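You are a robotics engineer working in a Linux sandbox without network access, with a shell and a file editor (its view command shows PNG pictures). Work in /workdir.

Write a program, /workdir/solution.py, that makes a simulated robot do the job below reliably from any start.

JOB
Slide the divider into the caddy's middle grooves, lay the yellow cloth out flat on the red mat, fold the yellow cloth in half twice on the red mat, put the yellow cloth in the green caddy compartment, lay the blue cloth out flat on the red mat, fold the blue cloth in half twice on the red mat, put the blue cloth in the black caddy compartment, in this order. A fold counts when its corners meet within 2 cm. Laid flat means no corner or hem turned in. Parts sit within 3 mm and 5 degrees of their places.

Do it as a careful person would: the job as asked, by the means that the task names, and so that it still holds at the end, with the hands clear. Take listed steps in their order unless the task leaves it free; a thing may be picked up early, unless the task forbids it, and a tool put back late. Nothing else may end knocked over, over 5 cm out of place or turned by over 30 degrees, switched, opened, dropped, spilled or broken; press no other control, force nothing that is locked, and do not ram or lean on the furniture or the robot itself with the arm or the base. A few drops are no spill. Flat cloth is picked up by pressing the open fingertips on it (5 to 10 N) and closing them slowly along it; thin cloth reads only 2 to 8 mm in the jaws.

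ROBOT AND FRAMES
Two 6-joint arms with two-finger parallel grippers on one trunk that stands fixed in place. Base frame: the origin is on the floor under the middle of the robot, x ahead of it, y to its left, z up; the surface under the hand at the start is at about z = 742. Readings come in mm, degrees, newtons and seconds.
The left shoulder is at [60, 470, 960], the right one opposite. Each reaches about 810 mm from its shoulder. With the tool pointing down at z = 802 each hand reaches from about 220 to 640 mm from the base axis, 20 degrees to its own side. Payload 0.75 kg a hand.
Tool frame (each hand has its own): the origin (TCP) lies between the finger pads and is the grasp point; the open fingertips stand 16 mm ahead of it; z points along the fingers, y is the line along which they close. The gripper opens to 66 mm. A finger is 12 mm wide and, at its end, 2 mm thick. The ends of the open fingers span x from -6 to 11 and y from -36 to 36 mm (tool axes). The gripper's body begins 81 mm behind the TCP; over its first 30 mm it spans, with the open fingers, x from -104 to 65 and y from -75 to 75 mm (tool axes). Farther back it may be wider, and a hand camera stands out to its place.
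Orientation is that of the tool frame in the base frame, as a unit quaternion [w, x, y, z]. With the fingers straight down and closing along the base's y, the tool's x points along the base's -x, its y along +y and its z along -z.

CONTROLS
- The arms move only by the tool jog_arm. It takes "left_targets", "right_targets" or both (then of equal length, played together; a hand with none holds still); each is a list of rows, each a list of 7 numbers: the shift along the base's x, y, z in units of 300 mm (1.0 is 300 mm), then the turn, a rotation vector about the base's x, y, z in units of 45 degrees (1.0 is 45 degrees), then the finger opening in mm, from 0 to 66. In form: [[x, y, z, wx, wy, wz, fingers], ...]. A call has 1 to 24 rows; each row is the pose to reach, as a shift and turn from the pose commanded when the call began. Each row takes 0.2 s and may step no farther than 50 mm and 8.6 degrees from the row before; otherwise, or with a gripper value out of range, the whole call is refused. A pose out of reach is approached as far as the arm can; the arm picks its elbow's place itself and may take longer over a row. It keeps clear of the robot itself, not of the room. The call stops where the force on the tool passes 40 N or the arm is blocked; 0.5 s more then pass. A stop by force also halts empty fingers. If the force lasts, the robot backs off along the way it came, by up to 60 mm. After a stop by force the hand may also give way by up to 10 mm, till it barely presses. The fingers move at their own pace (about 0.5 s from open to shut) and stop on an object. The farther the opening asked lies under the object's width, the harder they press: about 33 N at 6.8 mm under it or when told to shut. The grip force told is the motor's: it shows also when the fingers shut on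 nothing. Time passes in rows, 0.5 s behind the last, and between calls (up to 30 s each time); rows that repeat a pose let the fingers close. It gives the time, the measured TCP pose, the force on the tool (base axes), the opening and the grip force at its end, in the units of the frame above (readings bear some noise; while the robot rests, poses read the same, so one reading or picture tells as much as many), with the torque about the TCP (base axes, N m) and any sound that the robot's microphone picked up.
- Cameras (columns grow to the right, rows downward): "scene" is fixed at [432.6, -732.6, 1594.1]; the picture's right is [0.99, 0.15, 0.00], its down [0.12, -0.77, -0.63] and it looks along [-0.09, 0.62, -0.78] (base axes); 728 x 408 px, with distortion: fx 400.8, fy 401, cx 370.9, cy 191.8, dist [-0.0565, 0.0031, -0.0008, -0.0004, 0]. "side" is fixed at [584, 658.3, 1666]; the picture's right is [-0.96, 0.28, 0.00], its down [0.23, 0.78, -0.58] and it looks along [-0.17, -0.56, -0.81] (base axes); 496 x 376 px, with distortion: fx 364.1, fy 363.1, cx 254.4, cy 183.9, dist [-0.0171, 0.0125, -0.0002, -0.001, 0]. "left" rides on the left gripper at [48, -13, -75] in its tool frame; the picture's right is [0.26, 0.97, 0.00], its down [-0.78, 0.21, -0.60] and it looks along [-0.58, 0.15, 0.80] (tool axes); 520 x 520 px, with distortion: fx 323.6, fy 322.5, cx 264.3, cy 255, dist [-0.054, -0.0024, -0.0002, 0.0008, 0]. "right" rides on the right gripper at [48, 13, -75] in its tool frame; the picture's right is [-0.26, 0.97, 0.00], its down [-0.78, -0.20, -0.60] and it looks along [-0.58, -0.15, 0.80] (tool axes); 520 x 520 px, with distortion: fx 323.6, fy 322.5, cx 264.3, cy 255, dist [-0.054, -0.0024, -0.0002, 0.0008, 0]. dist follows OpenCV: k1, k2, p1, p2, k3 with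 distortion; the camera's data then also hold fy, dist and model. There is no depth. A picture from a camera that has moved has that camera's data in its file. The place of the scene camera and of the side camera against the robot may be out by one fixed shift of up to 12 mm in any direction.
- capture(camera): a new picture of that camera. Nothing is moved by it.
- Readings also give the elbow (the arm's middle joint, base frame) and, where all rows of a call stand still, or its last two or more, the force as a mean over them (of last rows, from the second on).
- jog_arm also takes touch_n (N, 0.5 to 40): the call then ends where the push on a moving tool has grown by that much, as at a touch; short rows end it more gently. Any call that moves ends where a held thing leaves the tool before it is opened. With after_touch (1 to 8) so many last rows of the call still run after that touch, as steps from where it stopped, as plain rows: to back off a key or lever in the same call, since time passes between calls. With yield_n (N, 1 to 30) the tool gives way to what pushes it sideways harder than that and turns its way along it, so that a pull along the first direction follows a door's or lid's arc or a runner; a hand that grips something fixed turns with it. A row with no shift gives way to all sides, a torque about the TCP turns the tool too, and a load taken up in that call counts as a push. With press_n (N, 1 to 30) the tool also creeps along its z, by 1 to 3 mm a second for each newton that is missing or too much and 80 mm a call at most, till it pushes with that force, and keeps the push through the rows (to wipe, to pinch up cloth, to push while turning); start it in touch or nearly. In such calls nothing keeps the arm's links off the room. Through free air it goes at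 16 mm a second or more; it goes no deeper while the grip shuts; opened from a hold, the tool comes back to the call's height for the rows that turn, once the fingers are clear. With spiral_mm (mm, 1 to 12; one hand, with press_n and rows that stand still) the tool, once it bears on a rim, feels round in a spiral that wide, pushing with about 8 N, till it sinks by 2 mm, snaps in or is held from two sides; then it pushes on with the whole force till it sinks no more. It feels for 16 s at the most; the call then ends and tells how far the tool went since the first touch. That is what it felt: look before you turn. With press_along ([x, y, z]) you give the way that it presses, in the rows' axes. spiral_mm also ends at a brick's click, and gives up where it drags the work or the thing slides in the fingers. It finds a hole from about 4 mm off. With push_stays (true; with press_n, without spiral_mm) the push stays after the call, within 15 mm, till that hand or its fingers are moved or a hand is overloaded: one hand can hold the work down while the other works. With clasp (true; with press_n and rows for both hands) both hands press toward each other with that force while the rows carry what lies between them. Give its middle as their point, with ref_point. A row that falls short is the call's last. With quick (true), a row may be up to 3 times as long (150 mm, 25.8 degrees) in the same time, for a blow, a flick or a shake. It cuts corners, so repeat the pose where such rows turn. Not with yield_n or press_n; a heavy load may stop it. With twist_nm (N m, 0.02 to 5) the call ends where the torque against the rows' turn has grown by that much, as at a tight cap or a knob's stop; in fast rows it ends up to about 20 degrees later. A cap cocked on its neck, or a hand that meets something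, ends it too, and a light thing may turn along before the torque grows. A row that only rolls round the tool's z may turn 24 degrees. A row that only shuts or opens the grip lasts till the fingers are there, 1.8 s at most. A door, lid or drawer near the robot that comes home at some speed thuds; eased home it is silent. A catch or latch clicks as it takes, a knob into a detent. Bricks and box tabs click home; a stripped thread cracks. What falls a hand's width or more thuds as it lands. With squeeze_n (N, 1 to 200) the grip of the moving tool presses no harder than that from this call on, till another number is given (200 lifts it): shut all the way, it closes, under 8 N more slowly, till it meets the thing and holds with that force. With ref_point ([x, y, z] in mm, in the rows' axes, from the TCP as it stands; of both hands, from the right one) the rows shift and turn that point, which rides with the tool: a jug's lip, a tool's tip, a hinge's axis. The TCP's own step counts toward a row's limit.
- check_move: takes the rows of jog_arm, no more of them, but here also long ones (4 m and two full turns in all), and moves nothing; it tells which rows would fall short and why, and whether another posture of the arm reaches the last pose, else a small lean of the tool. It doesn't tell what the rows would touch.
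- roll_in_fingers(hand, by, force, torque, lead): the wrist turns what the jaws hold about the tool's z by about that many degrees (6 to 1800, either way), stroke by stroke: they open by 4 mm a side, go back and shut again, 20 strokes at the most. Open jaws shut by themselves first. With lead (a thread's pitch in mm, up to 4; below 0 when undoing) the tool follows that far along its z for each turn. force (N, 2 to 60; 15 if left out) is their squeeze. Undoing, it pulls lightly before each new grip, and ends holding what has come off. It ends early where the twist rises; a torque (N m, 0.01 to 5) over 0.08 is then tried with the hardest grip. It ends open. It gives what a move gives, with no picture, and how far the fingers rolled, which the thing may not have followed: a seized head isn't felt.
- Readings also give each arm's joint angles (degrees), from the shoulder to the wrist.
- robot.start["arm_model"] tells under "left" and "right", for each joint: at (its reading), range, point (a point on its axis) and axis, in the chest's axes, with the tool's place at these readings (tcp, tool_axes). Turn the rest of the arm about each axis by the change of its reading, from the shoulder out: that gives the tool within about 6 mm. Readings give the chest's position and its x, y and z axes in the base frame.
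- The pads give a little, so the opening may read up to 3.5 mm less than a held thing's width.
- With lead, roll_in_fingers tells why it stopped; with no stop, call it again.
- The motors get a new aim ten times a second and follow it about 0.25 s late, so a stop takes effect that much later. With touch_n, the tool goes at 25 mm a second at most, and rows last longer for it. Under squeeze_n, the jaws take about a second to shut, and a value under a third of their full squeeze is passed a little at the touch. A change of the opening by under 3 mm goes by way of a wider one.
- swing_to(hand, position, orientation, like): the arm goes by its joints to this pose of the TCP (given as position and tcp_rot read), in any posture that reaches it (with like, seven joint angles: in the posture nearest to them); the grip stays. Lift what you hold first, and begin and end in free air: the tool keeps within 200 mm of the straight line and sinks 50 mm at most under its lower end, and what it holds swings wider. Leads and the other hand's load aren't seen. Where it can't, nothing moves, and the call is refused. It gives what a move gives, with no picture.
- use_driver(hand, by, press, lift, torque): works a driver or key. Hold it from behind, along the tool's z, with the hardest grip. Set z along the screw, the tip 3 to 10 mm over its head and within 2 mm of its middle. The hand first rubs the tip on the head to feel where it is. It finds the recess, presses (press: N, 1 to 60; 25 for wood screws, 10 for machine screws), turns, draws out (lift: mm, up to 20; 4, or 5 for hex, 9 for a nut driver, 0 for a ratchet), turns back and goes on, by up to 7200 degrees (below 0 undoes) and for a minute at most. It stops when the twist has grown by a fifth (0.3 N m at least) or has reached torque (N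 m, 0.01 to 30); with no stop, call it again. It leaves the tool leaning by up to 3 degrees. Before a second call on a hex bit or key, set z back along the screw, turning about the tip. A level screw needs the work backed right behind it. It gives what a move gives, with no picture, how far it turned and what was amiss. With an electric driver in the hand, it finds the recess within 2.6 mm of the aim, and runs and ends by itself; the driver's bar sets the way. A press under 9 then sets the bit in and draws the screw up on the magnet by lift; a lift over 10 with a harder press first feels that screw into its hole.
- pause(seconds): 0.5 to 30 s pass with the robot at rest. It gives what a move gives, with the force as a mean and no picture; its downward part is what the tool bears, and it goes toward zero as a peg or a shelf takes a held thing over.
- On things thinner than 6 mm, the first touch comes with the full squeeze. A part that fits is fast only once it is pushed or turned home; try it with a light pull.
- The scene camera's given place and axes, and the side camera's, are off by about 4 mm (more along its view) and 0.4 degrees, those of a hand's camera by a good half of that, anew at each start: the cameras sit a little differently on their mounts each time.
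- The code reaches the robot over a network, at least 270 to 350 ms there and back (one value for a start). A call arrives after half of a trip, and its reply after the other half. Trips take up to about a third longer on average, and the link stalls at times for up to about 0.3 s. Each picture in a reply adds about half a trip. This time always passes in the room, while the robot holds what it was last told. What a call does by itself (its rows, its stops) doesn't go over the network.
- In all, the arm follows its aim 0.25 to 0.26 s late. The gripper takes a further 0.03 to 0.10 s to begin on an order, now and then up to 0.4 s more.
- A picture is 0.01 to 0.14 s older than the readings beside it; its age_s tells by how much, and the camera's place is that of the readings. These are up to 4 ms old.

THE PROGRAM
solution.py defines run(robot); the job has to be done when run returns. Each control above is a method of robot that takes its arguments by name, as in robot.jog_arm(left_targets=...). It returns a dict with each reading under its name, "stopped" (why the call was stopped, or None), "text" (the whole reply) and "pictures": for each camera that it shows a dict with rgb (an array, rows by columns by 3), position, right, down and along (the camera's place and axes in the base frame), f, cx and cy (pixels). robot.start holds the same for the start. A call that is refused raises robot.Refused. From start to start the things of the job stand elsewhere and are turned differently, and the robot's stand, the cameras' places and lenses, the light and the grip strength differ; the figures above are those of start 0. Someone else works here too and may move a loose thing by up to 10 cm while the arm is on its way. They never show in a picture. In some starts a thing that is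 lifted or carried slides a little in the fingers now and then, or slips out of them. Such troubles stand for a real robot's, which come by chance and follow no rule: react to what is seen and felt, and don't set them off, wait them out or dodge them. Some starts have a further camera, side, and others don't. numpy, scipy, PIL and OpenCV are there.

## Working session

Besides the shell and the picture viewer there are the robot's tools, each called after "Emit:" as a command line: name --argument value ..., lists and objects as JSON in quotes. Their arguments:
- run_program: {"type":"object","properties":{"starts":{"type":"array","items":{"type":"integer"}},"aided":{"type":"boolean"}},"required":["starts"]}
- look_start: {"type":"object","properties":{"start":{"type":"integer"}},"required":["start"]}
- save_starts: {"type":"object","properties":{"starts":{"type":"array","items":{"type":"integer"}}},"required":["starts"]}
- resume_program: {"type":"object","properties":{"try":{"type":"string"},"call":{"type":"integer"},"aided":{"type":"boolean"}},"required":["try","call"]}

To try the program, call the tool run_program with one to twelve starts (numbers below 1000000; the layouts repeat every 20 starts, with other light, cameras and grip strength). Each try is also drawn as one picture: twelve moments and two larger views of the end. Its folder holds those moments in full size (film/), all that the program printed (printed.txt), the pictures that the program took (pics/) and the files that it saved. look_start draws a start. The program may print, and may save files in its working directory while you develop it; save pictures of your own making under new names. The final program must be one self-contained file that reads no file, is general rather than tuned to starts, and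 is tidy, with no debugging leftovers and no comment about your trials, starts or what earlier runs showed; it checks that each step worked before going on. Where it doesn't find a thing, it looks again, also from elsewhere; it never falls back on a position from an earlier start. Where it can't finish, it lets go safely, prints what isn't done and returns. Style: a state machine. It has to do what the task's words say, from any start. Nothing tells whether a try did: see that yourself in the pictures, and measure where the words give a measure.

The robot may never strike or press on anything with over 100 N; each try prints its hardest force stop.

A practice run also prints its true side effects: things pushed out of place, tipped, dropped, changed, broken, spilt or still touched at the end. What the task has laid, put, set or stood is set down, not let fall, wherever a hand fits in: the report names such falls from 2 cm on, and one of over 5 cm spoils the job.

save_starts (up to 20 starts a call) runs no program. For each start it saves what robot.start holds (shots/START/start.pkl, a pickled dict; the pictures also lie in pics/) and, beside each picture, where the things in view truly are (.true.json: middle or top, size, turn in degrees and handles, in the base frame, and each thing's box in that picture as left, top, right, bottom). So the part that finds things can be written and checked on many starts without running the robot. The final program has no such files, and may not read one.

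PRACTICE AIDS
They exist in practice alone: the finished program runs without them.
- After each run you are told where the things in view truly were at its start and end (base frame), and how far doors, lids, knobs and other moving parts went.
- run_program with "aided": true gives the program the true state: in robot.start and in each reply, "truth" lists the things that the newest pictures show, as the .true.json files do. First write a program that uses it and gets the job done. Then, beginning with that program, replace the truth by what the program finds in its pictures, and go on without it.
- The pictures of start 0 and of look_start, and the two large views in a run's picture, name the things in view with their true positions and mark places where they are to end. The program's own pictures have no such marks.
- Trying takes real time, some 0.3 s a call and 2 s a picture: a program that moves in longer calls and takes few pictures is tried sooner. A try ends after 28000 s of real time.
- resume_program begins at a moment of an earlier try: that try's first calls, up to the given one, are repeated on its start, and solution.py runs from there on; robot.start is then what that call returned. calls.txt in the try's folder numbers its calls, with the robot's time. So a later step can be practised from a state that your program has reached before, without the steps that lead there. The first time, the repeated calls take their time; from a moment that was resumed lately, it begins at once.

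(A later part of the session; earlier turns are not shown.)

```bash
cd /workdir && cat src/c_arm.py
```

```text
# ---------------------------------------------------------------- arms

class Pose:
    """A hand's place, its heading about the vertical, the lean of its fingers and their opening."""

    def __init__(self, position, yaw, lean=(0.0, 0.0), grip=None):
        self.position = np.array(position, float)
        self.yaw = float(yaw)
        self.lean = np.array(lean, float)
        self.grip = grip

    @classmethod
    def of(cls, position, matrix, near_yaw):
        fingers = matrix[:, 2]
        lean = unit(fingers[:2]) * math.degrees(math.acos(np.clip(-fingers[2], -1, 1)))
        upright = turn([-lean[1], lean[0], 0]) @ matrix
        return cls(position, near_yaw + wrap(heading(-upright[:2, 0]) - near_yaw), lean)

    @property
    def matrix(self):
        return tool(self.yaw, length(self.lean), heading(self.lean))

    @property
    def tip(self):
        return self.position + self.matrix @ FINGERTIP

    def but(self, position=None, yaw=None, lean=None, grip=None, by=(0, 0, 0)):
        return Pose((self.position if position is None else position) + np.asarray(by, float),
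                    self.yaw if yaw is None else yaw, self.lean if lean is None else lean,
                    self.grip if grip is None else grip)

    def with_tip_at(self, tip):
        return self.but(by=np.asarray(tip, float) - self.tip)

    def blend(self, other, share):
        return Pose(self.position + share * (other.position - self.position),
                    self.yaw + share * (other.yaw - self.yaw), self.lean + share * (other.lean - self.lean),
                    self.grip + share * (other.grip - self.grip))


class Arm:
    """One arm's geometry, and a model of how far its readings lie from the truth.

    The model holds six joint offsets, a shift of the base and the hand camera's seat. It is learnt
    from the edges of the mat in the hand camera's pictures.
    """

    SPAN = 588.0
    PRIOR = np.r_[1.0, 0.5, 0.6, 2.5, 1.6, 2.2, 10.0, 10.0, 2.0, 2.6, 1.5, 2.6, 0.2, 0.2, 0.1]
    BALLS = np.array([[0, 50, -98, 33], [0, -50, -98, 33], [-80, 0, -85, 33], [-40, 0, -110, 25], [45, 0, -88, 27],
                      [0, 0, -105, 40], [0, 0, -150, 42], [0, 25, -50, 25], [0, -25, -50, 25], [0, 0, -5, 30]])
    SLACK = np.diag([0.4, 0.4, 0.4, 0.05, 0.05, 0.05]) ** 2

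    def __init__(self, hand, start):
        model = start["arm_model"][hand]
        points = np.array(model["point"], float)
        self.hand = hand
        self.shoulder = points[1] + start["chest position"]
        self.upper = length(points[3] - points[1])
        self.fore = length(points[5] - points[3])
        self.wrist_to_tcp = length(np.array(model["tcp"]) - points[5])
        self.grip = OPEN
        self.information = np.diag(self.PRIOR ** -2.0)
        self.evidence = np.zeros(len(self.PRIOR))
        self.errors = np.zeros(len(self.PRIOR))

    def radial(self, position):
        return heading(np.asarray(position)[:2] - self.shoulder[:2])

    def within_turn(self, position, yaw):
        """The heading nearest to this one that the wrist reaches there without going round."""
        radial = self.radial(position)
        return float(np.clip(yaw, radial - 165, radial + 165))

    def elbow_for(self, wrists):
        """Where the elbow stands, upward, for wrists at these places."""
        way = wrists - self.shoulder
        flat = np.linalg.norm(way[..., :2], axis=-1, keepdims=True)
        span = np.clip(np.linalg.norm(way, axis=-1, keepdims=True), 50, self.upper + self.fore - 1)
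        rise = (np.arctan2(way[..., 2:], flat)
                + np.arccos((self.upper ** 2 + span ** 2 - self.fore ** 2) / (2 * self.upper * span)))
        return self.shoulder + self.upper * (np.cos(rise) * way * [1, 1, 0] / flat + np.sin(rise) * UP)

    def bulk(self, pose):
        """Middles and radii of balls that fill the gripper and the forearm."""
        matrix = pose.matrix
        wrist = pose.position - self.wrist_to_tcp * matrix[:, 2]
        forearm = np.linspace(wrist, self.elbow_for(wrist), 7)
        return np.vstack([pose.position + self.BALLS[:, :3] @ matrix.T, forearm]), np.r_[self.BALLS[:, 3], [48] * 7]

    def joint_axes(self, pose):
        fingers = pose.matrix[:, 2]
        wrist = pose.position - self.wrist_to_tcp * fingers
        elbow = self.elbow_for(wrist)
        across = unit(np.cross(UP, wrist - self.shoulder))
        forearm = unit(wrist - elbow)
        return [(UP, self.shoulder), (across, self.shoulder), (across, elbow),
                (forearm, wrist), (unit(np.cross(forearm, fingers)), wrist), (fingers, wrist)]

    def least_lean(self, read, way, most):
        """How much farther a pose has to lean that way for the arm to reach it, or None."""
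        extra = np.arange(0, most, 1.0)
        leans = np.radians(read.lean + extra[:, None] * way)
        sizes = np.linalg.norm(leans, axis=1, keepdims=True) + 1e-9
        fingers = np.c_[leans / sizes * np.sin(sizes), -np.cos(sizes)]
        wrists = read.tip - (self.wrist_to_tcp + FINGERTIP[2]) * fingers
        elbows = self.elbow_for(wrists)
        forearms = (wrists - elbows) / self.fore
        across = np.cross(UP, unit(read.tip - self.shoulder))
        fits = ((np.linalg.norm(wrists - self.shoulder, axis=1) < self.SPAN)
                & (elbows[:, 2] > self.shoulder[2] + 0.22 * self.upper)
                & (np.cross(forearms, fingers) @ across > 0.17) & ((forearms * fingers).sum(axis=1) > -0.5))
        return float(extra[fits.argmax()]) if fits.any() else None

    def within_reach(self, read):
        out = toward(self.radial(read.tip))
        extra = self.least_lean(read, out, 95)
        return read.but(lean=read.lean + extra * out).with_tip_at(read.tip) if extra else read

    def leaning(self, tip, yaw, level=False, least=0.0, grip=None):
        """The most upright pose with the fingertips there, or None; if level, both are at one height."""
        out = toward(self.radial(tip))
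        way = toward(yaw) * np.sign(toward(yaw) @ out + 1e-9) if level else out
        pose = Pose(tip, yaw, least * way, grip).with_tip_at(tip)
        extra = self.least_lean(self.read_of(pose), way, 38 - least if level else 95)
        return None if extra is None else pose.but(lean=(least + extra + min(extra, 2)) * way).with_tip_at(tip)

    def error_terms(self, pose, camera=None):
        """How each of the model's numbers shifts and turns the tool, or else its camera, about the TCP."""
        terms = np.zeros((6, len(self.PRIOR)))
        for k, (axis, point) in enumerate(self.joint_axes(pose)):
            terms[:, k] = np.r_[np.radians(np.cross(axis, pose.position - point)), axis]
        terms[:3, 6:9] = np.eye(3)
        if camera is not None:
            terms[:3, 9:12] = pose.matrix
            for k, axis in enumerate(pose.matrix.T):
                terms[:, 12 + k] = np.r_[np.radians(np.cross(axis, pose.position - camera)), axis]
        return terms

    def _moved(self, pose, sign):
        error = sign * self.error_terms(pose) @ self.errors
        return Pose.of(pose.position + error[:3], turn(error[3:]) @ pose.matrix, pose.yaw).but(grip=pose.grip)

    def true_of(self, read):
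        return self._moved(read, 1)

    def read_of(self, true):
        return self._moved(true, -1)

    def learn(self, view, read, mat):
        fit = fit_to_mat(view, mat, read.position, 20.0, 6.0)
        if fit is None:
            return False
        terms = self.error_terms(read, view.position)
        noise = 0.2 * fit[1] + self.SLACK
        surprise = fit[0] - terms @ self.errors
        spread = noise + terms @ np.linalg.solve(self.information, terms.T)
        if surprise @ np.linalg.solve(spread, surprise) > 60:
            return False
        self.information += terms.T @ np.linalg.solve(noise, terms)
        self.evidence += terms.T @ np.linalg.solve(noise, fit[0])
        self.errors = np.linalg.solve(self.information, self.evidence)
        return True

    def place_camera(self, view, read):
        error = self.error_terms(read, view.position) @ self.errors
        view.correct(error[:3], turn(error[3:]), read.position)


class Rig:
    """The robot: moves given as true poses, and pictures with true camera poses."""

    def __init__(self, robot):
        self.robot = robot
        self.reading = robot.start
        self.arms = {hand: Arm(hand, robot.start) for hand in HANDS}
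        self.fixed = {name: None for name in ("scene", "side") if name in robot.start["pictures"]}
        self.casts = {}

    def read(self, hand):
        w, x, y, z = self.reading[hand + "_tcp_rot"]
        position = np.array(self.reading[hand + "_position"], float)
        pose = Pose.of(position, Rotation.from_quat([x, y, z, w]).as_matrix(), self.arms[hand].radial(position))
        return pose.but(grip=self.arms[hand].grip)

    def pose(self, hand):
        return self.arms[hand].true_of(self.read(hand))

    def opening(self, hand):
        return float(self.reading[hand + "_opening"])

    def clearance(self, poses):
        """The gap between the two grippers and forearms; a hand with no pose given stays as it is."""
        (left, left_radii), (right, right_radii) = (self.arms[hand].bulk(poses.get(hand) or self.pose(hand))
                                                    for hand in HANDS)
        return float((np.linalg.norm(left[:, None] - right, axis=2) - left_radii[:, None] - right_radii).min())

    def park(self, hand):
        """Take a hand up and out to its own side."""
        now = self.pose(hand)
        parked = Pose([350, SIDE[hand] * 400, 1050], -SIDE[hand] * 45)
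        return self.move({hand: [now.but(by=UP * max(0, 900 - now.position[2])), parked]})

    def picture(self, camera):
        view = View(self.robot.capture(camera=camera)["pictures"][camera], self.casts.get(camera))
        self.casts[camera] = view.cast
        return view

    def look(self, camera, learn_from=None):
        view = self.picture(camera)
        if camera in HANDS:
            if learn_from is not None:
                self.arms[camera].learn(view, self.read(camera), learn_from)
            self.arms[camera].place_camera(view, self.read(camera))
        elif self.fixed[camera] is not None:
            view.correct(self.fixed[camera][:3], turn(self.fixed[camera][3:]), view.position)
        return view

    def jog(self, rows, **options):
        """Play rows of poses as they are to be read, as shifts from the present readings."""
        targets = {}
        for hand, poses in rows.items():
            now = self.read(hand)
            targets[hand + "_targets"] = [
                [*map(float, (pose.position - now.position) / 300),
                 *map(float, turn_vector(pose.matrix @ now.matrix.T) / 45), float(np.clip(pose.grip, 0, OPEN))]
                for pose in poses]
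            self.arms[hand].grip = poses[-1].grip
        self.reading = self.robot.jog_arm(**targets, **options)
        return self.reading["stopped"]

    def rows_along(self, ways, step):
        """Rows that take the hands together through their true poses, leaning where the reach asks for it."""
        rows = [{hand: self.read(hand) for hand in ways}]
        for k in range(max(map(len, ways.values()))):
            goals = {}
            for hand, way in ways.items():
                goal = self.arms[hand].read_of(way[min(k, len(way) - 1)])
                radial = self.arms[hand].radial(goal.position)
                goals[hand] = goal.but(yaw=radial + wrap(goal.yaw - radial),
                                       grip=rows[-1][hand].grip if goal.grip is None else goal.grip)
            for row in steps_between(rows[-1], goals, step, 7.0):
                row = {hand: self.arms[hand].within_reach(pose) for hand, pose in row.items()}
                rows += steps_between(rows[-1], row, 48.0, 8.0)
        return rows[1:]

    def move(self, ways, step=44.0, rest=0, **options):
        """Take the hands through their true poses. Gives why they stopped short, or None."""
        rows = self.rows_along({hand: way if isinstance(way, list) else [way] for hand, way in ways.items()}, step)
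        gap = min(self.clearance({hand: self.arms[hand].true_of(pose) for hand, pose in row.items()}) for row in rows)
        idle = [hand for hand in HANDS if hand not in ways and self.arms[hand].grip > 0]
        if idle and gap < min(40, self.clearance({}) - 3):
            self.park(idle[0])
        elif gap < min(0, self.clearance({}) - 3):
            return "the other arm is in the way"
        rows += rows[-1:] * rest
        for _ in range(len(rows) // 20 + 4):
            now = {hand: self.read(hand) for hand in ways}
            now = {hand: pose.but(yaw=rows[0][hand].yaw + wrap(pose.yaw - rows[0][hand].yaw))
                   for hand, pose in now.items()}
            rows = steps_between(now, rows[0], 49.0, 8.2) + rows[1:]
            stopped = self.jog({hand: [row[hand] for row in rows[:24]] for hand in ways}, **options)
            cut = re.search(r"in row (\d+).*left the tool|out of reach.*?row (\d+)", self.reading["text"])
            if stopped and "left the tool" not in stopped:
                return stopped
            if cut and stopped and any(rows[0][hand].grip == rows[-1][hand].grip == 0 and not self.holds(hand)
                                       for hand in ways):
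                return stopped
            rows = rows[int(cut.group(1) or cut.group(2)) if cut else 24:]
            if not rows:
                return None
        return "out of reach"

    def holds(self, hand):
        return self.arms[hand].grip == 0 and self.opening(hand) > 0.6 and self.squeeze(hand) > 1.0

    def squeeze(self, hand):
        return float(self.reading[hand + "_gripper_force"])


def steps_between(starts, goals, step, twist):
    """Even steps of the hands from one set of poses to another."""
    count = max(1, *(math.ceil(max(length(goals[hand].position - start.position) / step,
                                   math.hypot(goals[hand].yaw - start.yaw, length(goals[hand].lean - start.lean)) / twist))
                     for hand, start in starts.items()))
    return [{hand: start.blend(goals[hand], k / count) for hand, start in starts.items()} for k in range(1, count + 1)]
```

```bash
cd /workdir && cat src/d_cloth_sight.py src/e_handling.py
```

```text
# ---------------------------------------------------------------- the cloth as seen from above

class Chart:
    """Where a cloth lies, from several views, on a grid of millimetres in the mat's frame."""

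    LOW = np.array([-270, -222])
    HIGH = np.array([330, 520])

    def __init__(self, mat, colour, views, z=MAT_Z + 1.5):
        self.mat = mat
        local = np.stack(np.meshgrid(*map(np.arange, self.LOW, self.HIGH), indexing="ij"), axis=-1)
        points = np.concatenate([mat.world(local), np.full((*local.shape[:2], 1), z)], axis=-1)
        on_mat = (np.abs(local) < MAT_HALF - 2).all(axis=-1)
        cloth_votes, bare_votes = np.zeros((2, *on_mat.shape))
        for view in views:
            seen = view.colours_at(points)
            cloth = self.cloth_in(seen, colour)
            other = seen.is_blue() if colour == "yellow" else seen.is_yellow()
            bare = ~cloth & (seen.is_mat() | other | (seen.is_table() & ~on_mat))
            weight = view.sharpness_at(points)
            cloth_votes += weight * cloth
            bare_votes += weight * bare
        self.bare = bare_votes * 1.5 > cloth_votes
        self.mask = ndimage.binary_fill_holes(largest_part(morph(cloth_votes > bare_votes * 1.5, cv2.MORPH_OPEN, 2)))
        self.area = int(self.mask.sum())
        self.middle = mat.world(np.argwhere(self.mask).mean(axis=0) + self.LOW) if self.area else None

    @staticmethod
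    def cloth_in(seen, colour):
        if colour == "yellow":
            core = morph(seen.is_yellow(), cv2.MORPH_OPEN, 2)
            return morph(core, cv2.MORPH_DILATE, 4) & (seen.blue < -0.55) & (seen.bright > 25)
        core = morph(morph(seen.is_blue(), cv2.MORPH_OPEN, 2), cv2.MORPH_CLOSE, 11) & ~seen.is_mat()
        rim = morph(core, cv2.MORPH_DILATE, 4) & morph(seen.is_mat(), cv2.MORPH_DILATE, 6)
        return core | (rim & (seen.red < 0.28) & (seen.bright > 50))

    def cells(self, xy):
        return np.moveaxis(self.mat.local(xy) - self.LOW, -1, 0)

    def covers(self, xy):
        return ndimage.map_coordinates(self.mask, self.cells(np.atleast_2d(xy)), order=0)

    def is_bare(self, xy):
        return ndimage.map_coordinates(self.bare, self.cells(np.atleast_2d(xy)), order=0)

    def has_left(self, earlier):
        """Whether the cloth has gone from where an earlier chart showed it."""
        return (morph(earlier.mask, cv2.MORPH_ERODE, 15) & self.bare).sum() > 1200

    def outline(self):
        """Points a millimetre apart, anticlockwise, and whether bare ground is seen next to each."""
        contour = max(cv2.findContours(self.mask.astype(np.uint8), cv2.RETR_EXTERNAL, cv2.CHAIN_APPROX_NONE)[0], key=len)
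        points = self.mat.world(contour[:, 0, ::-1] + self.LOW)
        if cv2.contourArea(points.astype(np.float32), oriented=True) < 0:
            points = points[::-1]
        points = ndimage.gaussian_filter1d(points, 1.5, axis=0, mode="wrap")
        points = np.vstack([points, points[:1]])
        run = np.r_[0, np.cumsum(np.linalg.norm(np.diff(points, axis=0), axis=1))]
        points = np.column_stack([np.interp(np.arange(run[-1]), run, points[:, k]) for k in (0, 1)])
        along = np.roll(points, -3, axis=0) - np.roll(points, 3, axis=0)
        outward = along[:, ::-1] * [1, -1] / np.linalg.norm(along, axis=1, keepdims=True)
        return points + 0.5 * outward, self.is_bare(points + 6 * outward)

    def corners(self):
        points, free = self.outline()
        ahead, behind = np.roll(points, -22, axis=0) - points, points - np.roll(points, 22, axis=0)
        bend = wrap(np.degrees(np.arctan2(ahead[:, 1], ahead[:, 0]) - np.arctan2(behind[:, 1], behind[:, 0])))
        peaks = np.nonzero((bend > 35) & (bend == ndimage.maximum_filter1d(bend, 45, mode="wrap")))[0]
        return [Corner(np.roll(points, -k, axis=0), np.roll(free, -k)) for k in peaks]


def fit_line(points):
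    middle = points.mean(axis=0)
    way = np.linalg.svd(points - middle, full_matrices=False)[2][0]
    way = way * np.sign(way @ (points[-1] - points[0]))
    return middle, way, float(np.std((points - middle) @ left_of(way)))


def meeting(point, way, other_point, other_way):
    return point + way * ((other_point - point) @ left_of(other_way)) / (way @ left_of(other_way) + 1e-9)


class Corner:
    """A point of the outline with the two edges that leave it; the cloth lies to the left of the first."""

    def __init__(self, points, free):
        sides = points, np.roll(points[::-1], 1, axis=0)
        lines = [fit_line(side[5:38]) for side in sides]
        self.edges = [line[1] for line in lines]
        self.angle = (heading(self.edges[1]) - heading(self.edges[0])) % 360
        crossing = meeting(*lines[0][:2], *lines[1][:2])
        self.bluntness = length(crossing - points[0]) + lines[0][2] + lines[1][2]
        self.tip = crossing if length(crossing - points[0]) < 7 else points[0]
        self.inward = toward(heading(self.edges[0]) + self.angle / 2)
        self.free = float(np.r_[free[:38], free[-38:]].mean())
        self.runs = [self.straight_run(side) for side in sides]

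    @staticmethod
    def straight_run(side):
        """The farthest point to which the outline keeps near a straight line."""
        end = 30
        for k in range(35, min(len(side) // 2, 420), 5):
            if np.abs((side[:k] - side[0]) @ left_of(unit(side[k] - side[0]))).max() > 4 + 0.025 * k:
                break
            end = k
        return side[end]

    @property
    def doubt(self):
        """Near zero for a true corner of the cloth that lies flat."""
        return abs(self.angle - 90) / 20 + self.bluntness / 4 + 4 * (1 - self.free)


class Quad:
    """The four-sided figure nearest to a cloth's outline; side k runs anticlockwise from corner k."""

    def __init__(self, chart):
        points, free = chart.outline()
        box = cv2.boxPoints(cv2.minAreaRect(points.astype(np.float32))).astype(float)
        if cv2.contourArea(box.astype(np.float32), oriented=True) < 0:
            box = box[::-1]
        lines = [self.side_near(points, start, end) for start, end in zip(box, np.roll(box, -1, axis=0))]
        corners = np.array([meeting(*lines[k - 1], *lines[k]) for k in range(4)])
        self.corners = np.roll(corners, -int(np.argmin(corners[:, 0] + np.roll(corners[:, 0], -1))), axis=0)
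        self.edges = np.roll(self.corners, -1, axis=0) - self.corners
        self.sides = np.linalg.norm(self.edges, axis=1)
        self.middles = self.corners + self.edges / 2
        self.missing = np.linalg.norm(points - self.corners[:, None], axis=2).min(axis=1)
        depths = [(points - corner) @ left_of(unit(edge)) for corner, edge in zip(self.corners, self.edges)]
        self.ragged = float(np.abs(np.min(depths, axis=0)).max())
        self.free = float(free.mean())

    @staticmethod
    def side_near(points, start, end):
        way = unit(end - start)
        share, depth = (points - start) @ way / length(end - start), (points - start) @ left_of(way)
        near = (np.abs(share - 0.5) < 0.42) & (depth < 0.4 * depth.max())
        return fit_line(points[near])[:2] if near.sum() > 10 else (start, way)


# ---------------------------------------------------------------- pinching and laying cloth

CLOTH = 296.0
PINCH = 48.0


def pinch_at(rig, hand, xy, closing, opening, turn_by=0.0, z=MAT_Z):
    """The pose for a pinch there that leaves the wrist room to turn by so much, or None."""
    arm = rig.arms[hand]
    liked = arm.radial(xy) - np.clip(turn_by / 2, -70, 70)
    off = wrap(heading(closing) + 90 - liked, 180)
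    for yaw in (liked + off, liked + off - math.copysign(180, off)):
        pose = arm.leaning(at(xy, z + 1), yaw, level=True, grip=opening)
        if pose and arm.within_turn(xy, yaw) == yaw and (
                not rig.holds(OTHER[hand]) or rig.clearance({hand: pose}) > 15):
            return pose
    return None


def corner_pinch(rig, hand, corner, closing, opening, turn_by):
    """A pinch just inside a corner, along a hem or the diagonal, as near to a direction as the arm can do it."""
    angle = math.radians(np.clip(corner.angle, 20, 170))
    choices = [(corner.tip + corner.inward * min(11 / math.sin(angle / 2), 24), corner.inward)]
    for k, hem in enumerate(corner.edges):
        inside = left_of(hem) * (1 - 2 * k)
        choices.append((corner.tip + 12 * inside + hem * (8 + np.clip(12 / math.tan(angle), 0, 18)), hem))
    poses = (pinch_at(rig, hand, outer + way * opening / 2, way, opening, turn_by)
             for outer, way in sorted(choices, key=lambda choice: -abs(choice[1] @ closing)))
    return next((pose for pose in poses if pose is not None), None)


def inward_lean(gap):
    """How far the fingertips of two hands lean toward each other to keep the grippers apart."""
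    return float(np.clip((190 - gap) / 4, 0, 25))


def crease_pinches(rig, left_end, right_end, opening):
    """Pinches across a line at both of its ends, or None."""
    poses = {}
    lean = inward_lean(length(left_end - right_end) - 24)
    for hand, end, other in (("left", left_end, right_end), ("right", right_end, left_end)):
        arm, inward = rig.arms[hand], unit(other - end)
        tip = at(end + 12 * inward, MAT_Z + 1)
        pose = Pose(tip, heading(inward) + (180 if lean else 0), lean * inward, opening).with_tip_at(tip)
        extra = arm.least_lean(arm.read_of(pose), inward, 38 - lean)
        if extra is None:
            return None
        poses[hand] = pose.but(lean=(lean + extra + min(extra, 2)) * inward).with_tip_at(tip)
    return poses


def touch_down(rig, poses):
    """Set the fingertips on the cloth, making up for the arm's lag on the last stretch."""
    if rig.move({hand: pose.but(by=20 * UP) for hand, pose in poses.items()}, step=36):
        return False
    misses = {hand: (pose.tip - rig.pose(hand).tip) * [1, 1, 0] for hand, pose in poses.items()}
    if max(map(length, misses.values())) > 14:
        return False
    return not rig.move({hand: pose.but(by=UP + 0.7 * misses[hand]) for hand, pose in poses.items()}, step=12)


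def sweep(rig, spots, shifts, opening=3.0, force=5):
    """Press the fingertips on the cloth and slide it over the mat."""
    poses = {}
    for hand, spot in spots.items():
        outermost = max((spot, spot + shifts[hand]), key=lambda xy: length(xy - rig.arms[hand].shoulder[:2]))
        pose = rig.arms[hand].leaning(at(outermost, MAT_Z + 1), -SIDE[hand] * 60, level=opening > 5, grip=opening)
        poses[hand] = pose.with_tip_at(at(spot, MAT_Z + 1))
    if rig.move({hand: pose.but(by=70 * UP) for hand, pose in poses.items()}) or not touch_down(rig, poses):
        return
    count = math.ceil(max(map(length, shifts.values())) / 9)
    shares = np.r_[np.zeros(3), np.arange(1, count + 1) / count]
    rig.jog({hand: [rig.read(hand).but(by=at(shifts[hand] * share, 0)) for share in shares] for hand in poses},
            press_n=force, press_along=[0, 0, -1])
    rig.move({hand: rig.pose(hand).but(by=70 * UP) for hand in poses})


def pinch(rig, poses):
    """Press the open fingertips on the cloth and close them. Gives whether every hand holds it."""
    if not touch_down(rig, poses):
        return False
    for pressing in (6, 1, 1):
        rig.jog({hand: [rig.read(hand)] * pressing + [rig.read(hand).but(grip=0)] * 2 for hand in poses},
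                press_n=7, squeeze_n=40)
        if all(rig.opening(hand) < 14 for hand in poses):
            break
    slack = [hand for hand in poses if rig.squeeze(hand) < 15 and rig.opening(hand) > 0.6]
    if slack:
        rig.jog({hand: [rig.read(hand).but(grip=grip) for grip in (rig.opening(hand) + 1.5, 0, 0)] for hand in slack})
    return all(map(rig.holds, poses))


def lay(rig, end, chord, span, drop, travel, tilt=0.0):
    """Let the cloth hang between both hands, and lay it down by drawing it along to an end.

    The line from the right hand to the left turns to the heading chord. A travel above zero goes
    to the left of that line. Gives whether both hands still hold.
    """
    now = {hand: rig.pose(hand) for hand in HANDS}
    line = (now["left"].tip - now["right"].tip)[:2]
    middle = now["right"].tip[:2] + line / 2
    turn_by = wrap(chord - heading(line))
    path = travel * toward(chord + 90)
    start = end - path

    def pose(hand, spot, height, turned, gap, tilted):
        arm, across = rig.arms[hand], SIDE[hand] * toward(heading(line) + turned * turn_by)
        tip = at(spot + across * gap / 2, MAT_Z + height)
        yaw = arm.within_turn(tip, now[hand].yaw + turned * turn_by)
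        return Pose(tip, yaw, -inward_lean(gap) * across - tilted * tilt * unit(path), 0).with_tip_at(tip)

    top = drop + 35
    rise = [(middle, 100, 0.1, min(length(line), span) - 6, 0), ((middle + start) / 2, top, 0.7, span - 8, 0),
            (start, top, 1, span - 6, 0)]
    fall = [(start + share * path, height, 1, span - 4, share)
            for share, height in ((0.13, 0.95 * drop), (0.48, 0.45 * drop), (0.8, 0.08 * drop + 16), (1, 11))]
    for stations, step, rest in ((rise, 40, 2), (fall, 20 + drop / 18, 0)):
        stopped = rig.move({hand: [pose(hand, *station) for station in stations] for hand in HANDS}, step, rest)
        if stopped or not all(map(rig.holds, HANDS)):
            return False
    return True


def let_go(rig, hands, opening, z=MAT_Z + 4, away=(0.0, 0.0)):
    """Bring the fingertips down to a height, open them, and lift them off."""
    ways = {}
    for hand in hands:
        now = rig.pose(hand)
        down = now.with_tip_at(at(now.tip, min(z, now.tip[2])))
        ways[hand] = [down, down.but(grip=opening), down.but(grip=opening),
                      down.but(grip=opening, by=at(away, 0) - 20 * down.matrix[:, 2]),
                      down.but(grip=opening, by=at(away, 30) - 45 * down.matrix[:, 2])]
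    rig.move(ways, step=36)
```

```bash
cd /workdir && cat src/f_cloth_job.py
```

```text
# ---------------------------------------------------------------- the work on one cloth

class Machine:
    """States are methods that give the name of the next state; each may be entered only so often."""

    FIRST = None
    LIMITS = {}

    def work(self):
        """Gives whether the machine came to its goal."""
        self.visits = dict.fromkeys(self.LIMITS, 0)
        state = self.FIRST
        while state != "done":
            self.visits[state] += 1
            if self.visits[state] > self.LIMITS[state]:
                return False
            state = getattr(self, state)()
        return True


def lookout(rig, mat, hand, x=10, y=205, z=1025, yaw=127):
    """A pose high on the hand's own side of the mat, its camera looking inward."""
    side = SIDE[hand]
    return rig.arms[hand].leaning(at(mat.world([x, y * side]), z), mat.yaw - yaw * side, grip=OPEN)


class ClothJob(Machine):
    FIRST = "inspect"
    LIMITS = dict(inspect=20, take_any=5, draw_out=6, take_tail=8, take_neighbour=8, turn=4, smooth=4, unroll=3, pull=3,
                  fold_once=2, check_once=3,
                  fold_twice=2, check_twice=3, stow=2, check_stowed=2)
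    V = dict(op=PINCH, tilt=0, gap=22, one=False, stow=0)

    def __init__(self, rig, mat, colour, compartment):
        self.rig, self.mat, self.colour, self.compartment = rig, mat, colour, compartment
        self.views, self.chart = [], None
        self.missed = []
        self.holder, self.last, self.turns = None, None, 0
        self.lane = mat.origin[1] / 2

    # -- looking

    def see(self, poses, fixed=False):
        self.rig.move(poses)
        self.views = [self.rig.look(hand, self.mat) for hand in poses]
        self.views += [self.rig.look(camera) for camera in self.rig.fixed if fixed]
        self.chart = Chart(self.mat, self.colour, self.views)
        return self.chart.area > 3000

    def see_mat(self, **place):
        return self.see({hand: lookout(self.rig, self.mat, hand, **place) for hand in HANDS})

    def is_on_mat(self):
        return (np.abs(self.mat.local(self.chart.outline()[0])) < MAT_HALF + 3).all()

    def is_flat(self):
        quad = Quad(self.chart)
        return (self.is_on_mat() and quad.free > 0.85 and quad.sides.min() > CLOTH - 14
                and self.chart.area > 0.955 * CLOTH ** 2 and quad.missing.max() < 9 and quad.ragged < 9)

    def best_corner(self, hand, cost):
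        def total(corner):
            return corner.doubt + cost(corner) + 1.5 * sum(length(corner.tip - tip) < 25 for tip in self.missed)

        corners = [corner for corner in self.chart.corners()
                   if corner_pinch(self.rig, hand, corner, corner.inward, OPEN, 0) is not None]
        return min(corners, key=total, default=None)

    def near_corners(self):
        """The two ends of the hem nearest to the robot, if the cloth lies mostly open."""
        if self.chart.area < 0.68 * CLOTH ** 2:
            return None
        corners = self.chart.corners()
        ends = {hand: min(corners, key=lambda corner: length(corner.tip - spot) + 4 * corner.doubt)
                for hand, spot in zip(HANDS, Quad(self.chart).corners)}
        return ends if 215 < length(ends["left"].tip - ends["right"].tip) < CLOTH + 20 else None

    # -- taking hold

    def take(self, corners, closings, opening, turn_by):
        """Pinch corners, aiming again from just above them. Gives whether all are held."""
        def poses():
            return {hand: corner_pinch(self.rig, hand, corner, closings[hand], opening, turn_by)
                    for hand, corner in corners.items()}

        aims = poses()
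        if None in aims.values() or self.rig.move({hand: aim.but(by=125 * UP) for hand, aim in aims.items()}):
            self.missed += [corner.tip for corner in corners.values()]
            return False
        closer = Chart(self.mat, self.colour, self.views + [self.rig.look(hand) for hand in corners])
        if closer.area < 3000 or closer.has_left(self.chart):
            return False
        seen = closer.corners()
        for hand, corner in corners.items():
            again = min(seen, key=lambda other: length(other.tip - corner.tip), default=corner)
            corners[hand] = again if length(again.tip - corner.tip) < 25 else corner
        if pinch(self.rig, {hand: pose or aims[hand] for hand, pose in poses().items()}):
            self.missed = []
            return True
        self.missed += [corner.tip for corner in corners.values()]
        let_go(self.rig, corners, opening)
        return False

    def take_along_hem(self, hand, corner, opening, turn_by=0.0):
        longer = max(corner.runs, key=lambda end: length(end - corner.tip))
        return self.take({hand: corner}, {hand: unit(longer - corner.tip)}, opening, turn_by)

    def start_again(self):
        let_go(self.rig, [hand for hand in HANDS if self.rig.arms[hand].grip == 0], OPEN)
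        return "inspect"

    def held_gap(self):
        return length((self.rig.pose("left").tip - self.rig.pose("right").tip)[:2])

    # -- states

    def inspect(self):
        if not (self.see_mat() and self.is_on_mat()):
            self.views += [self.rig.look(camera) for camera in self.rig.fixed]
            rough = Chart(self.mat, self.colour, self.views)
            x, y = self.mat.local(rough.middle) if rough.area > 3000 else (30, 320)
            self.chart = rough
            if y > 150:
                self.see({"left": lookout(self.rig, self.mat, "left", x - 20, y + 60, 1025, 90)}, fixed=True)
            if self.chart.area < 3000:
                return "inspect"
        quad = Quad(self.chart)
        last, self.last = self.last, None
        if self.is_flat() or (last == "pull" and self.chart.area > 79000):
            return "fold_once"
        if self.near_corners() is None or self.turns >= 2 and last != "turn":
            return "take_any"
        square = quad.sides[::2].min() > CLOTH - 20 and quad.ragged < 16
        if last == "smooth" and square:
            return "unroll"
        if last == "unroll" and square:
            return "pull"
        return "smooth" if last in ("open", "turn") and self.near_hem_is_clean() else "turn"

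    def near_hem_is_clean(self):
        left, right = self.near_corners().values()
        return length(left.tip - right.tip) > CLOTH - 24 and max(left.doubt, right.doubt) < 2.6

    def take_any(self):
        """Take the corner that looks most like a single layer."""
        self.holder = "left" if self.mat.local(self.chart.middle)[1] > 30 else "right"
        corner = self.best_corner(self.holder, lambda c: -min(length(end - c.tip) for end in c.runs) / 80)
        if corner is None:
            return "inspect"
        self.turns = 0
        taken = self.take_along_hem(self.holder, corner, OPEN, wrap(-70 * SIDE[self.holder] - heading(corner.inward)))
        return "draw_out" if taken else "inspect"

    def draw_out(self):
        """Drag the cloth out from the one hand that holds it, so that a corner trails behind."""
        rig, hand, (x, y) = self.rig, self.holder, self.mat.origin
        arm, now = rig.arms[hand], rig.pose(hand)
        start, end = np.array({"left": [(470, -110), (290, y + 280)], "right": [(530, 130), (288, y / 2 - 190)]}[hand])
        here = now.tip[:2]
        stations = [(here, 950), ((here + start) / 2, 1150), (start, 1150)]
        stations += [(start + share * (end - start), z) for share, z in ((0.12, 1090), (0.45, 920), (0.72, 800), (1, 765))]
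        twist = np.clip(now.yaw - arm.radial(here), -150, 150)
        way = [Pose(at(xy, z), arm.radial(xy) + twist, grip=0) for xy, z in stations]
        return "take_tail" if not rig.move({hand: way}, step=40) and rig.holds(hand) else self.start_again()

    def take_tail(self):
        """Take the trailing corner too and lay the cloth down between both hands; the first then lets go."""
        hand, anchor = OTHER[self.holder], self.rig.pose(self.holder).tip[:2]
        place = (0, 60, 1010, 90) if hand == "right" else (40, 160, 1010, 105)
        if not self.see({hand: lookout(self.rig, self.mat, hand, *place)}, fixed=True):
            return self.start_again()
        corner = self.best_corner(hand, lambda c: -length(c.tip - anchor) / 25)
        if corner is None or length(corner.tip - anchor) < 200 or len(self.missed) > 2:
            return self.start_again()
        diagonal = self.V['diag'] and min(length(end - corner.tip) for end in corner.runs) > 55
        if not (self.take({hand: corner}, {hand: corner.inward}, PINCH + 4, 0) if diagonal
                else self.take_along_hem(hand, corner, PINCH)):
            return "take_tail"
        if not lay(self.rig, np.array([282, self.mat.origin[1] + 20]), 90, self.held_gap(), 250, 330):
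            return self.start_again()
        let_go(self.rig, [self.holder], OPEN)
        self.holder = hand
        return "take_neighbour"

    def take_neighbour(self):
        """Take the trailing tip, which is a corner next to the held one, and lay the cloth open."""
        hand, anchor = OTHER[self.holder], self.rig.pose(self.holder).tip[:2]
        if not self.see({hand: lookout(self.rig, self.mat, hand, 30, 130, 1010, 110)}, fixed=True):
            return self.start_again()

        def outer_hem(corner):
            return max(corner.runs, key=lambda end: unit(end - corner.tip) @ unit(corner.tip - anchor)) - corner.tip

        def cost(corner):
            fits = corner.tip[0] - anchor[0] > 150 and 200 < length(corner.tip - anchor) < CLOTH + 10
            return (length(outer_hem(corner)) < 90) * 0.7 + (not fits) * 9 - (corner.tip[0] - anchor[0] - 200) / 100

        corner = self.best_corner(hand, cost)
        if corner is None or corner.doubt + cost(corner) > 2.7 or len(self.missed) > 2:
            self.missed = []
            return "draw_out"
        turn_by = wrap(90 - heading(SIDE[hand] * (corner.tip - anchor)))
        if not (self.take({hand: corner}, {hand: unit(outer_hem(corner))}, PINCH, turn_by)
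                if length(outer_hem(corner)) >= 90 else self.take_along_hem(hand, corner, PINCH, turn_by)):
            return "take_neighbour"
        span = np.clip(self.held_gap(), CLOTH - 2 * PINCH + 20, CLOTH - 24)
        lay(self.rig, np.array([595, self.lane]), 90, span, 275, -315)
        self.last = "open"
        return self.start_again()

    def lay_by_near_hem(self, end, travel):
        corners = self.near_corners()
        hem = corners["left"].tip - corners["right"].tip
        closings = {hand: corner.inward if self.V['bisect'] else left_of(unit(hem)) for hand, corner in corners.items()}
        if not self.take(corners, closings, PINCH, wrap(90 - heading(hem))):
            return False
        laid = lay(self.rig, np.array([end, self.lane]), 90, self.held_gap(), 262, travel)
        let_go(self.rig, HANDS, PINCH + 12)
        return laid

    def turn(self):
        """Lay the cloth end for end, so that the hem that hung free comes to lie near."""
        self.turns += 1
        self.last = "turn" if self.lay_by_near_hem(595, -315) else None
        return "inspect"

    def smooth(self):
        """Lift the cloth by its near hem and draw it flat; that hem ends tucked under."""
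        self.last = "smooth" if self.lay_by_near_hem(282, 350) else "open"
        return "inspect"

    def slide_by_side(self, side, distance):
        """Slide the cloth by two of its corners, outward over the side between them."""
        quad = Quad(self.chart)
        along = unit(quad.edges[side])
        outward = -left_of(along)
        ends = [(quad.corners[side] + 25 * (along - outward), distance * outward - 4 * along),
                (quad.corners[(side + 1) % 4] - 25 * (along + outward), distance * outward + 4 * along)]
        ends.sort(key=lambda end: -end[0][1])
        sweep(self.rig, *({hand: end[k] for hand, end in zip(HANDS, ends)} for k in (0, 1)), *self.V['sweep'])

    def unroll(self):
        """Slide the cloth away from its tucked hem, which clings to the mat and rolls out."""
        self.slide_by_side(2, 2 * (CLOTH - Quad(self.chart).sides[1::2].min()) + 16)
        self.last = "unroll"
        return "inspect"

    def pull(self):
        self.slide_by_side(0, 35)
        self.last = "pull"
        return "inspect"

    def fold(self, ends, end, chord):
        """Lift the cloth by both ends of its middle line, and lay the hanging halves down together."""
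        V = self.V
        poses = crease_pinches(self.rig, *sorted(ends, key=lambda spot: -spot[1]), V['op'])
        if poses is None:
            return
        apart = {hand: unit(pose.tip - poses[OTHER[hand]].tip) * 4 * length(pose.lean) for hand, pose in poses.items()}
        if self.rig.move({hand: [pose.but(by=150 * UP + apart[hand]), pose.but(by=100 * UP)]
                          for hand, pose in poses.items()}):
            return
        if Chart(self.mat, self.colour, [self.rig.look(hand) for hand in HANDS]).has_left(self.chart):
            return
        if pinch(self.rig, poses) and lay(self.rig, end, chord, self.held_gap(), 140, 195, V['tilt']):
            let_go(self.rig, HANDS, V['gap'], MAT_Z + 11, 14 * toward(chord + 90))
        else:
            let_go(self.rig, HANDS, PINCH)

    def fold_once(self):
        if self.V['one']:
            self.fold(Quad(self.chart).middles[1::2], np.array([350, self.lane - 20]), 90)
        else:
            self.fold(Quad(self.chart).middles[1::2], np.array([self.mat.origin[0] / 2 + 220, 100]), 8)
        return "check_once"

    def check_once(self):
        self.see_mat()
        sides = np.sort(Quad(self.chart).sides)
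        return "fold_twice" if sides[1] < 190 and sides[2] > 260 else "inspect"

    def fold_twice(self):
        quad = Quad(self.chart)
        longer = int(quad.sides[1] > quad.sides[0])
        if self.V['one']:
            rig = self.rig
            pose = pinch_at(rig, "right", quad.middles.mean(axis=0), quad.edges[longer], self.V['op'], 90)
            rig.move({"right": pose.but(by=100 * UP)})
            if pinch(rig, {"right": pose}):
                now = rig.pose("right")
                P = lambda x, h, yaw=90: Pose(at((x, -20), MAT_Z + h), yaw, grip=0).with_tip_at(at((x, -20), MAT_Z + h))
                rig.move({"right": [now.but(by=100 * UP), P(545, 175)]}, rest=2)
                rig.move({"right": [P(520, 133), P(450, 63), P(390, 27), P(350, 11)]}, step=28)
            let_go(rig, ["right"], self.V['gap'], MAT_Z + 11, (-14, 0))
        else:
            self.fold(quad.middles[longer::2], np.array([350, -10]), 90)
        return "check_twice"

    def check_twice(self):
        self.see_mat(x=0, y=150, z=930, yaw=90)
        return "stow" if Quad(self.chart).sides.max() < 200 else "done"

    def stow(self):
        rig, quad, V = self.rig, Quad(self.chart), self.V
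        side = (0, 2, 0)[V['stow']]
        inward = left_of(unit(quad.edges[side]))
        op = (PINCH, PINCH, OPEN)[V['stow']]
        pose = pinch_at(rig, "right", quad.middles[side] + inward * (op / 2 + 8), inward, op, -90)
        rig.move({"left": lookout(rig, self.mat, "left"), "right": pose.but(by=100 * UP)})
        if not pinch(rig, {"right": pose}):
            let_go(rig, ["right"], op)
            return "check_twice"
        now = rig.pose("right")
        body = toward(heading(inward) - now.yaw)
        floor = 747
        def P(along, height):
            tip = at(self.compartment + along * body, floor + height)
            return Pose(tip, 0, grip=0).with_tip_at(tip)
        rig.move({"right": [now.but(by=90 * UP), now.but(by=210 * UP), P(62, 205)]}, rest=2)
        rig.move({"right": [P(62, 125), P(45, 85), P(0, 40), P(-35, 20), P(-55, 12)]}, step=22)
        let_go(rig, ["right"], op + 8, floor + 9)
        return "check_stowed"

    def check_stowed(self):
        rig = self.rig
        rig.move({"right": rig.arms["right"].leaning(at(self.compartment + [0, -75], 900), 90, grip=OPEN)})
        rig.look("right")
        return "done"
```

```bash
cd /workdir && cat dev/common.py dev/e9.py dev/hook.py dev/build.sh
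```

```text
def calibrate(robot):
    rig = Rig(robot)
    mats = [m for m in (find_mat(View(robot.start['pictures'][c])) for c in rig.fixed) if m is not None]
    mat = Frame(np.mean([m.origin for m in mats], axis=0), np.mean([m.yaw for m in mats]))
    for x, y, z, yaw, lean in ((-150, 170, 900, -35, 0), (-40, 200, 880, -70, 24), (170, 210, 900, -135, 0), (50, 220, 960, -105, 0), (-110, 200, 1064, -62, 0)):
        rig.move({h: rig.arms[h].leaning(at(mat.world([x, y * SIDE[h]]), z), yaw * SIDE[h], least=lean, grip=OPEN) for h in HANDS})
        for h in HANDS: rig.look(h, mat)
    for c in rig.fixed:
        v = rig.picture(c); f = fit_to_mat(v, mat, v.position, 12.0, 0.5)
        if f is not None: rig.fixed[c] = f[0]
    say('calibrated', mat.origin, rig.arms['left'].errors, rig.arms['right'].errors, rig.fixed)
    checkpoint(rig, 'start', mat=mat.__dict__)
    return rig, mat

_let_go = let_go
def let_go(rig, hands, *a, **k):
    more = any(s in STATE[0] for s in ('fold', 'stow'))
    if more: snap(rig, list(hands) + list(rig.fixed)[:1], 'held')
    _let_go(rig, hands, *a, **k)
    if more: snap(rig, hands, 'left')
_move = Rig.move
def wrapped(rig, ways, step=44.0, rest=0, **k):
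    out = _move(rig, ways, step, rest, **k)
    if rest and any(s in STATE[0] for s in ('fold', 'stow')): snap(rig, rig.fixed, 'hang')
    return out
Rig.move = wrapped

def experiment(robot):
    k = start_number(robot) % 12
    colour = 'blue' if k % 3 == 1 else 'yellow'
    ClothJob.V = V = dict(op=[48, 62][k % 2], tilt=[0, 20][k // 2 % 2], gap=[22, 40][k // 4 % 2], one=k in (3, 8, 10), stow=k // 2 % 3, diag=k % 4 < 3, bisect=k % 4 == 1, sweep=[(3.0, 5), (30.0, 5), (3.0, 3)][k // 2 % 3])
    global CLOCK; CLOCK = 340
    rig, mat = calibrate(robot)
    say('variant', colour, V)
    print(colour, ClothJob(rig, mat, colour, mat.world([5 + (108 if colour == 'blue' else -108), -405])).work())


# ---- development hooks
import pickle, time, traceback, os, json, glob, sys
np.set_printoptions(suppress=True, precision=1, linewidth=170)
STATE = ['start']
def stack_tag():
    names = []; f = sys._getframe(1)
    while f:
        names.append(f.f_code.co_name); f = f.f_back
    skip = {'stack_tag', 'call', 'jog', 'move', 'look', 'picture', '_logged_look', '_logged_jog', '_logged_move', 'wrapped', 'work', 'run', 'experiment', '<module>', '<listcomp>', '<dictcomp>', 'snap', 'see_mat', 'take_along_hem', 'lay_by_near_hem', 'slide_by_side', '_run'}
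    names = names[:names.index('work')] if 'work' in names else names[:6]
    names = [n for n in names if n not in skip][::-1]
    return STATE[0] + ' ' + '.'.join(names[1:])
class Logged:
    def __init__(s, robot):
        s._r = robot; s.start = robot.start; s.Refused = robot.Refused; s.log = []; s.n = 0; s.t0 = time.time(); s.last = robot.start; s.tag = ''
    def __getattr__(s, name):
        f = getattr(s._r, name)
        def call(**kw):
            t = time.time()
            rep = f(**kw); s.n += 1; tag = stack_tag() + s.tag
            if name == 'capture':
                s.log.append(('cap', kw['camera'], dict(rep, reading=s.last, tag=tag, n=s.n)))
            else:
                if 'clock' in rep: s.last = rep
                s.log.append((name, kw, dict(rep, tag=tag, n=s.n, real=time.time() - t)))
            return rep
        return call
def say(*more):
    with open('trace.txt', 'a') as f: print(*more, file=f)
_jog = Rig.jog
def _logged_jog(rig, rows, **k):
    before = rig.reading['clock']; out = _jog(rig, rows, **k); r = rig.reading
    say('#%d %s t=%.1f n%d' % (rig.robot.n, stack_tag(), r['clock'], len(list(rows.values())[0])), (r['stopped'] or '')[:80], 'REACH' if 'out of reach' in r['text'] else '',
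        *['| %s tip%s aim%s yaw%.0f lean%s F%s o%.1f g%.0f' % (h[0], rig.pose(h).tip, rig.arms[h].true_of(rows[h][-1]).tip, rig.pose(h).yaw, rig.pose(h).lean.round(), np.array(r[h + '_contact_force']).round(), r[h + '_opening'], r[h + '_gripper_force']) for h in rows])
    return out
Rig.jog = _logged_jog
_move0 = Rig.move
def _logged_move(rig, *a, **k):
    out = _move0(rig, *a, **k)
    if out: say('   MOVE', stack_tag(), out[:200])
    return out
Rig.move = _logged_move
_look = Rig.look
def _logged_look(self, camera, *a, **k):
    v = _look(self, camera, *a, **k)
    p = self.robot.log[-1][2]['pictures'][camera]
    p['raw'] = {k: p[k] for k in ('position', 'right', 'down', 'along')}
    p['position'] = v.position; p['right'], p['down'], p['along'] = v.axes; p['cast'] = v.cast
    return v
Rig.look = _logged_look
def snap(rig, cams, tag):
    rig.robot.tag = ' ' + tag
    for c in cams: rig.look(c)
    rig.robot.tag = ''
def start_number(robot):
    return int(os.getcwd().split('start')[-1].split('_')[0])
def checkpoint(rig, name, **extra):
    pickle.dump(dict(arms={h: a.__dict__ for h, a in rig.arms.items()}, fixed=rig.fixed, casts=rig.casts, n=rig.robot.n, **extra), open('cp_%s.pkl' % name, 'wb'))
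def wrap_states(cls):
    for name in cls.LIMITS:
        def make(name, f):
            def wrapped(self):
                STATE[0] = '%s:%s%d' % (getattr(self, 'colour', 'd')[0], name, self.visits[name])
                if self.rig.reading['clock'] > globals().get('CLOCK', 1e9): return 'done'
                out = f(self); more = ''
                if name in ('inspect', 'check_once', 'check_twice') and self.chart is not None and self.chart.area > 3000:
                    q = Quad(self.chart)
                    more = '%dk %s m%.0f r%.0f' % (self.chart.area // 1000, q.sides.round().astype(int), q.missing.max(), q.ragged)
                    say('   corners', q.corners.round().tolist(), 'free %.2f' % q.free)
                say('==', STATE[0], '->', out, 't=%.0f real=%.0f' % (self.rig.reading['clock'], time.time() - self.rig.robot.t0), more)
                return out
            return wrapped
        setattr(cls, name, make(name, getattr(cls, name)))
for _c in Machine.__subclasses__(): wrap_states(_c)
_run = globals().get('run')
def run(robot):
    robot = Logged(robot)
    try:
        (globals().get('experiment') or _run)(robot)
    except Exception:
        traceback.print_exc(file=open('trace.txt', 'a')); print(traceback.format_exc()[-600:])
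    finally:
        pickle.dump(robot.log, open('log.pkl', 'wb'))
#!/bin/bash
# build.sh [experiment.py ...]: concatenates src (and the hooks with an experiment) into solution.py
cd /workdir
if [ -n "$1" ]; then cat src/*.py dev/hook.py "$@" > solution.py; else cat src/*.py > solution.py; fi
python3 -m py_compile solution.py && date
```

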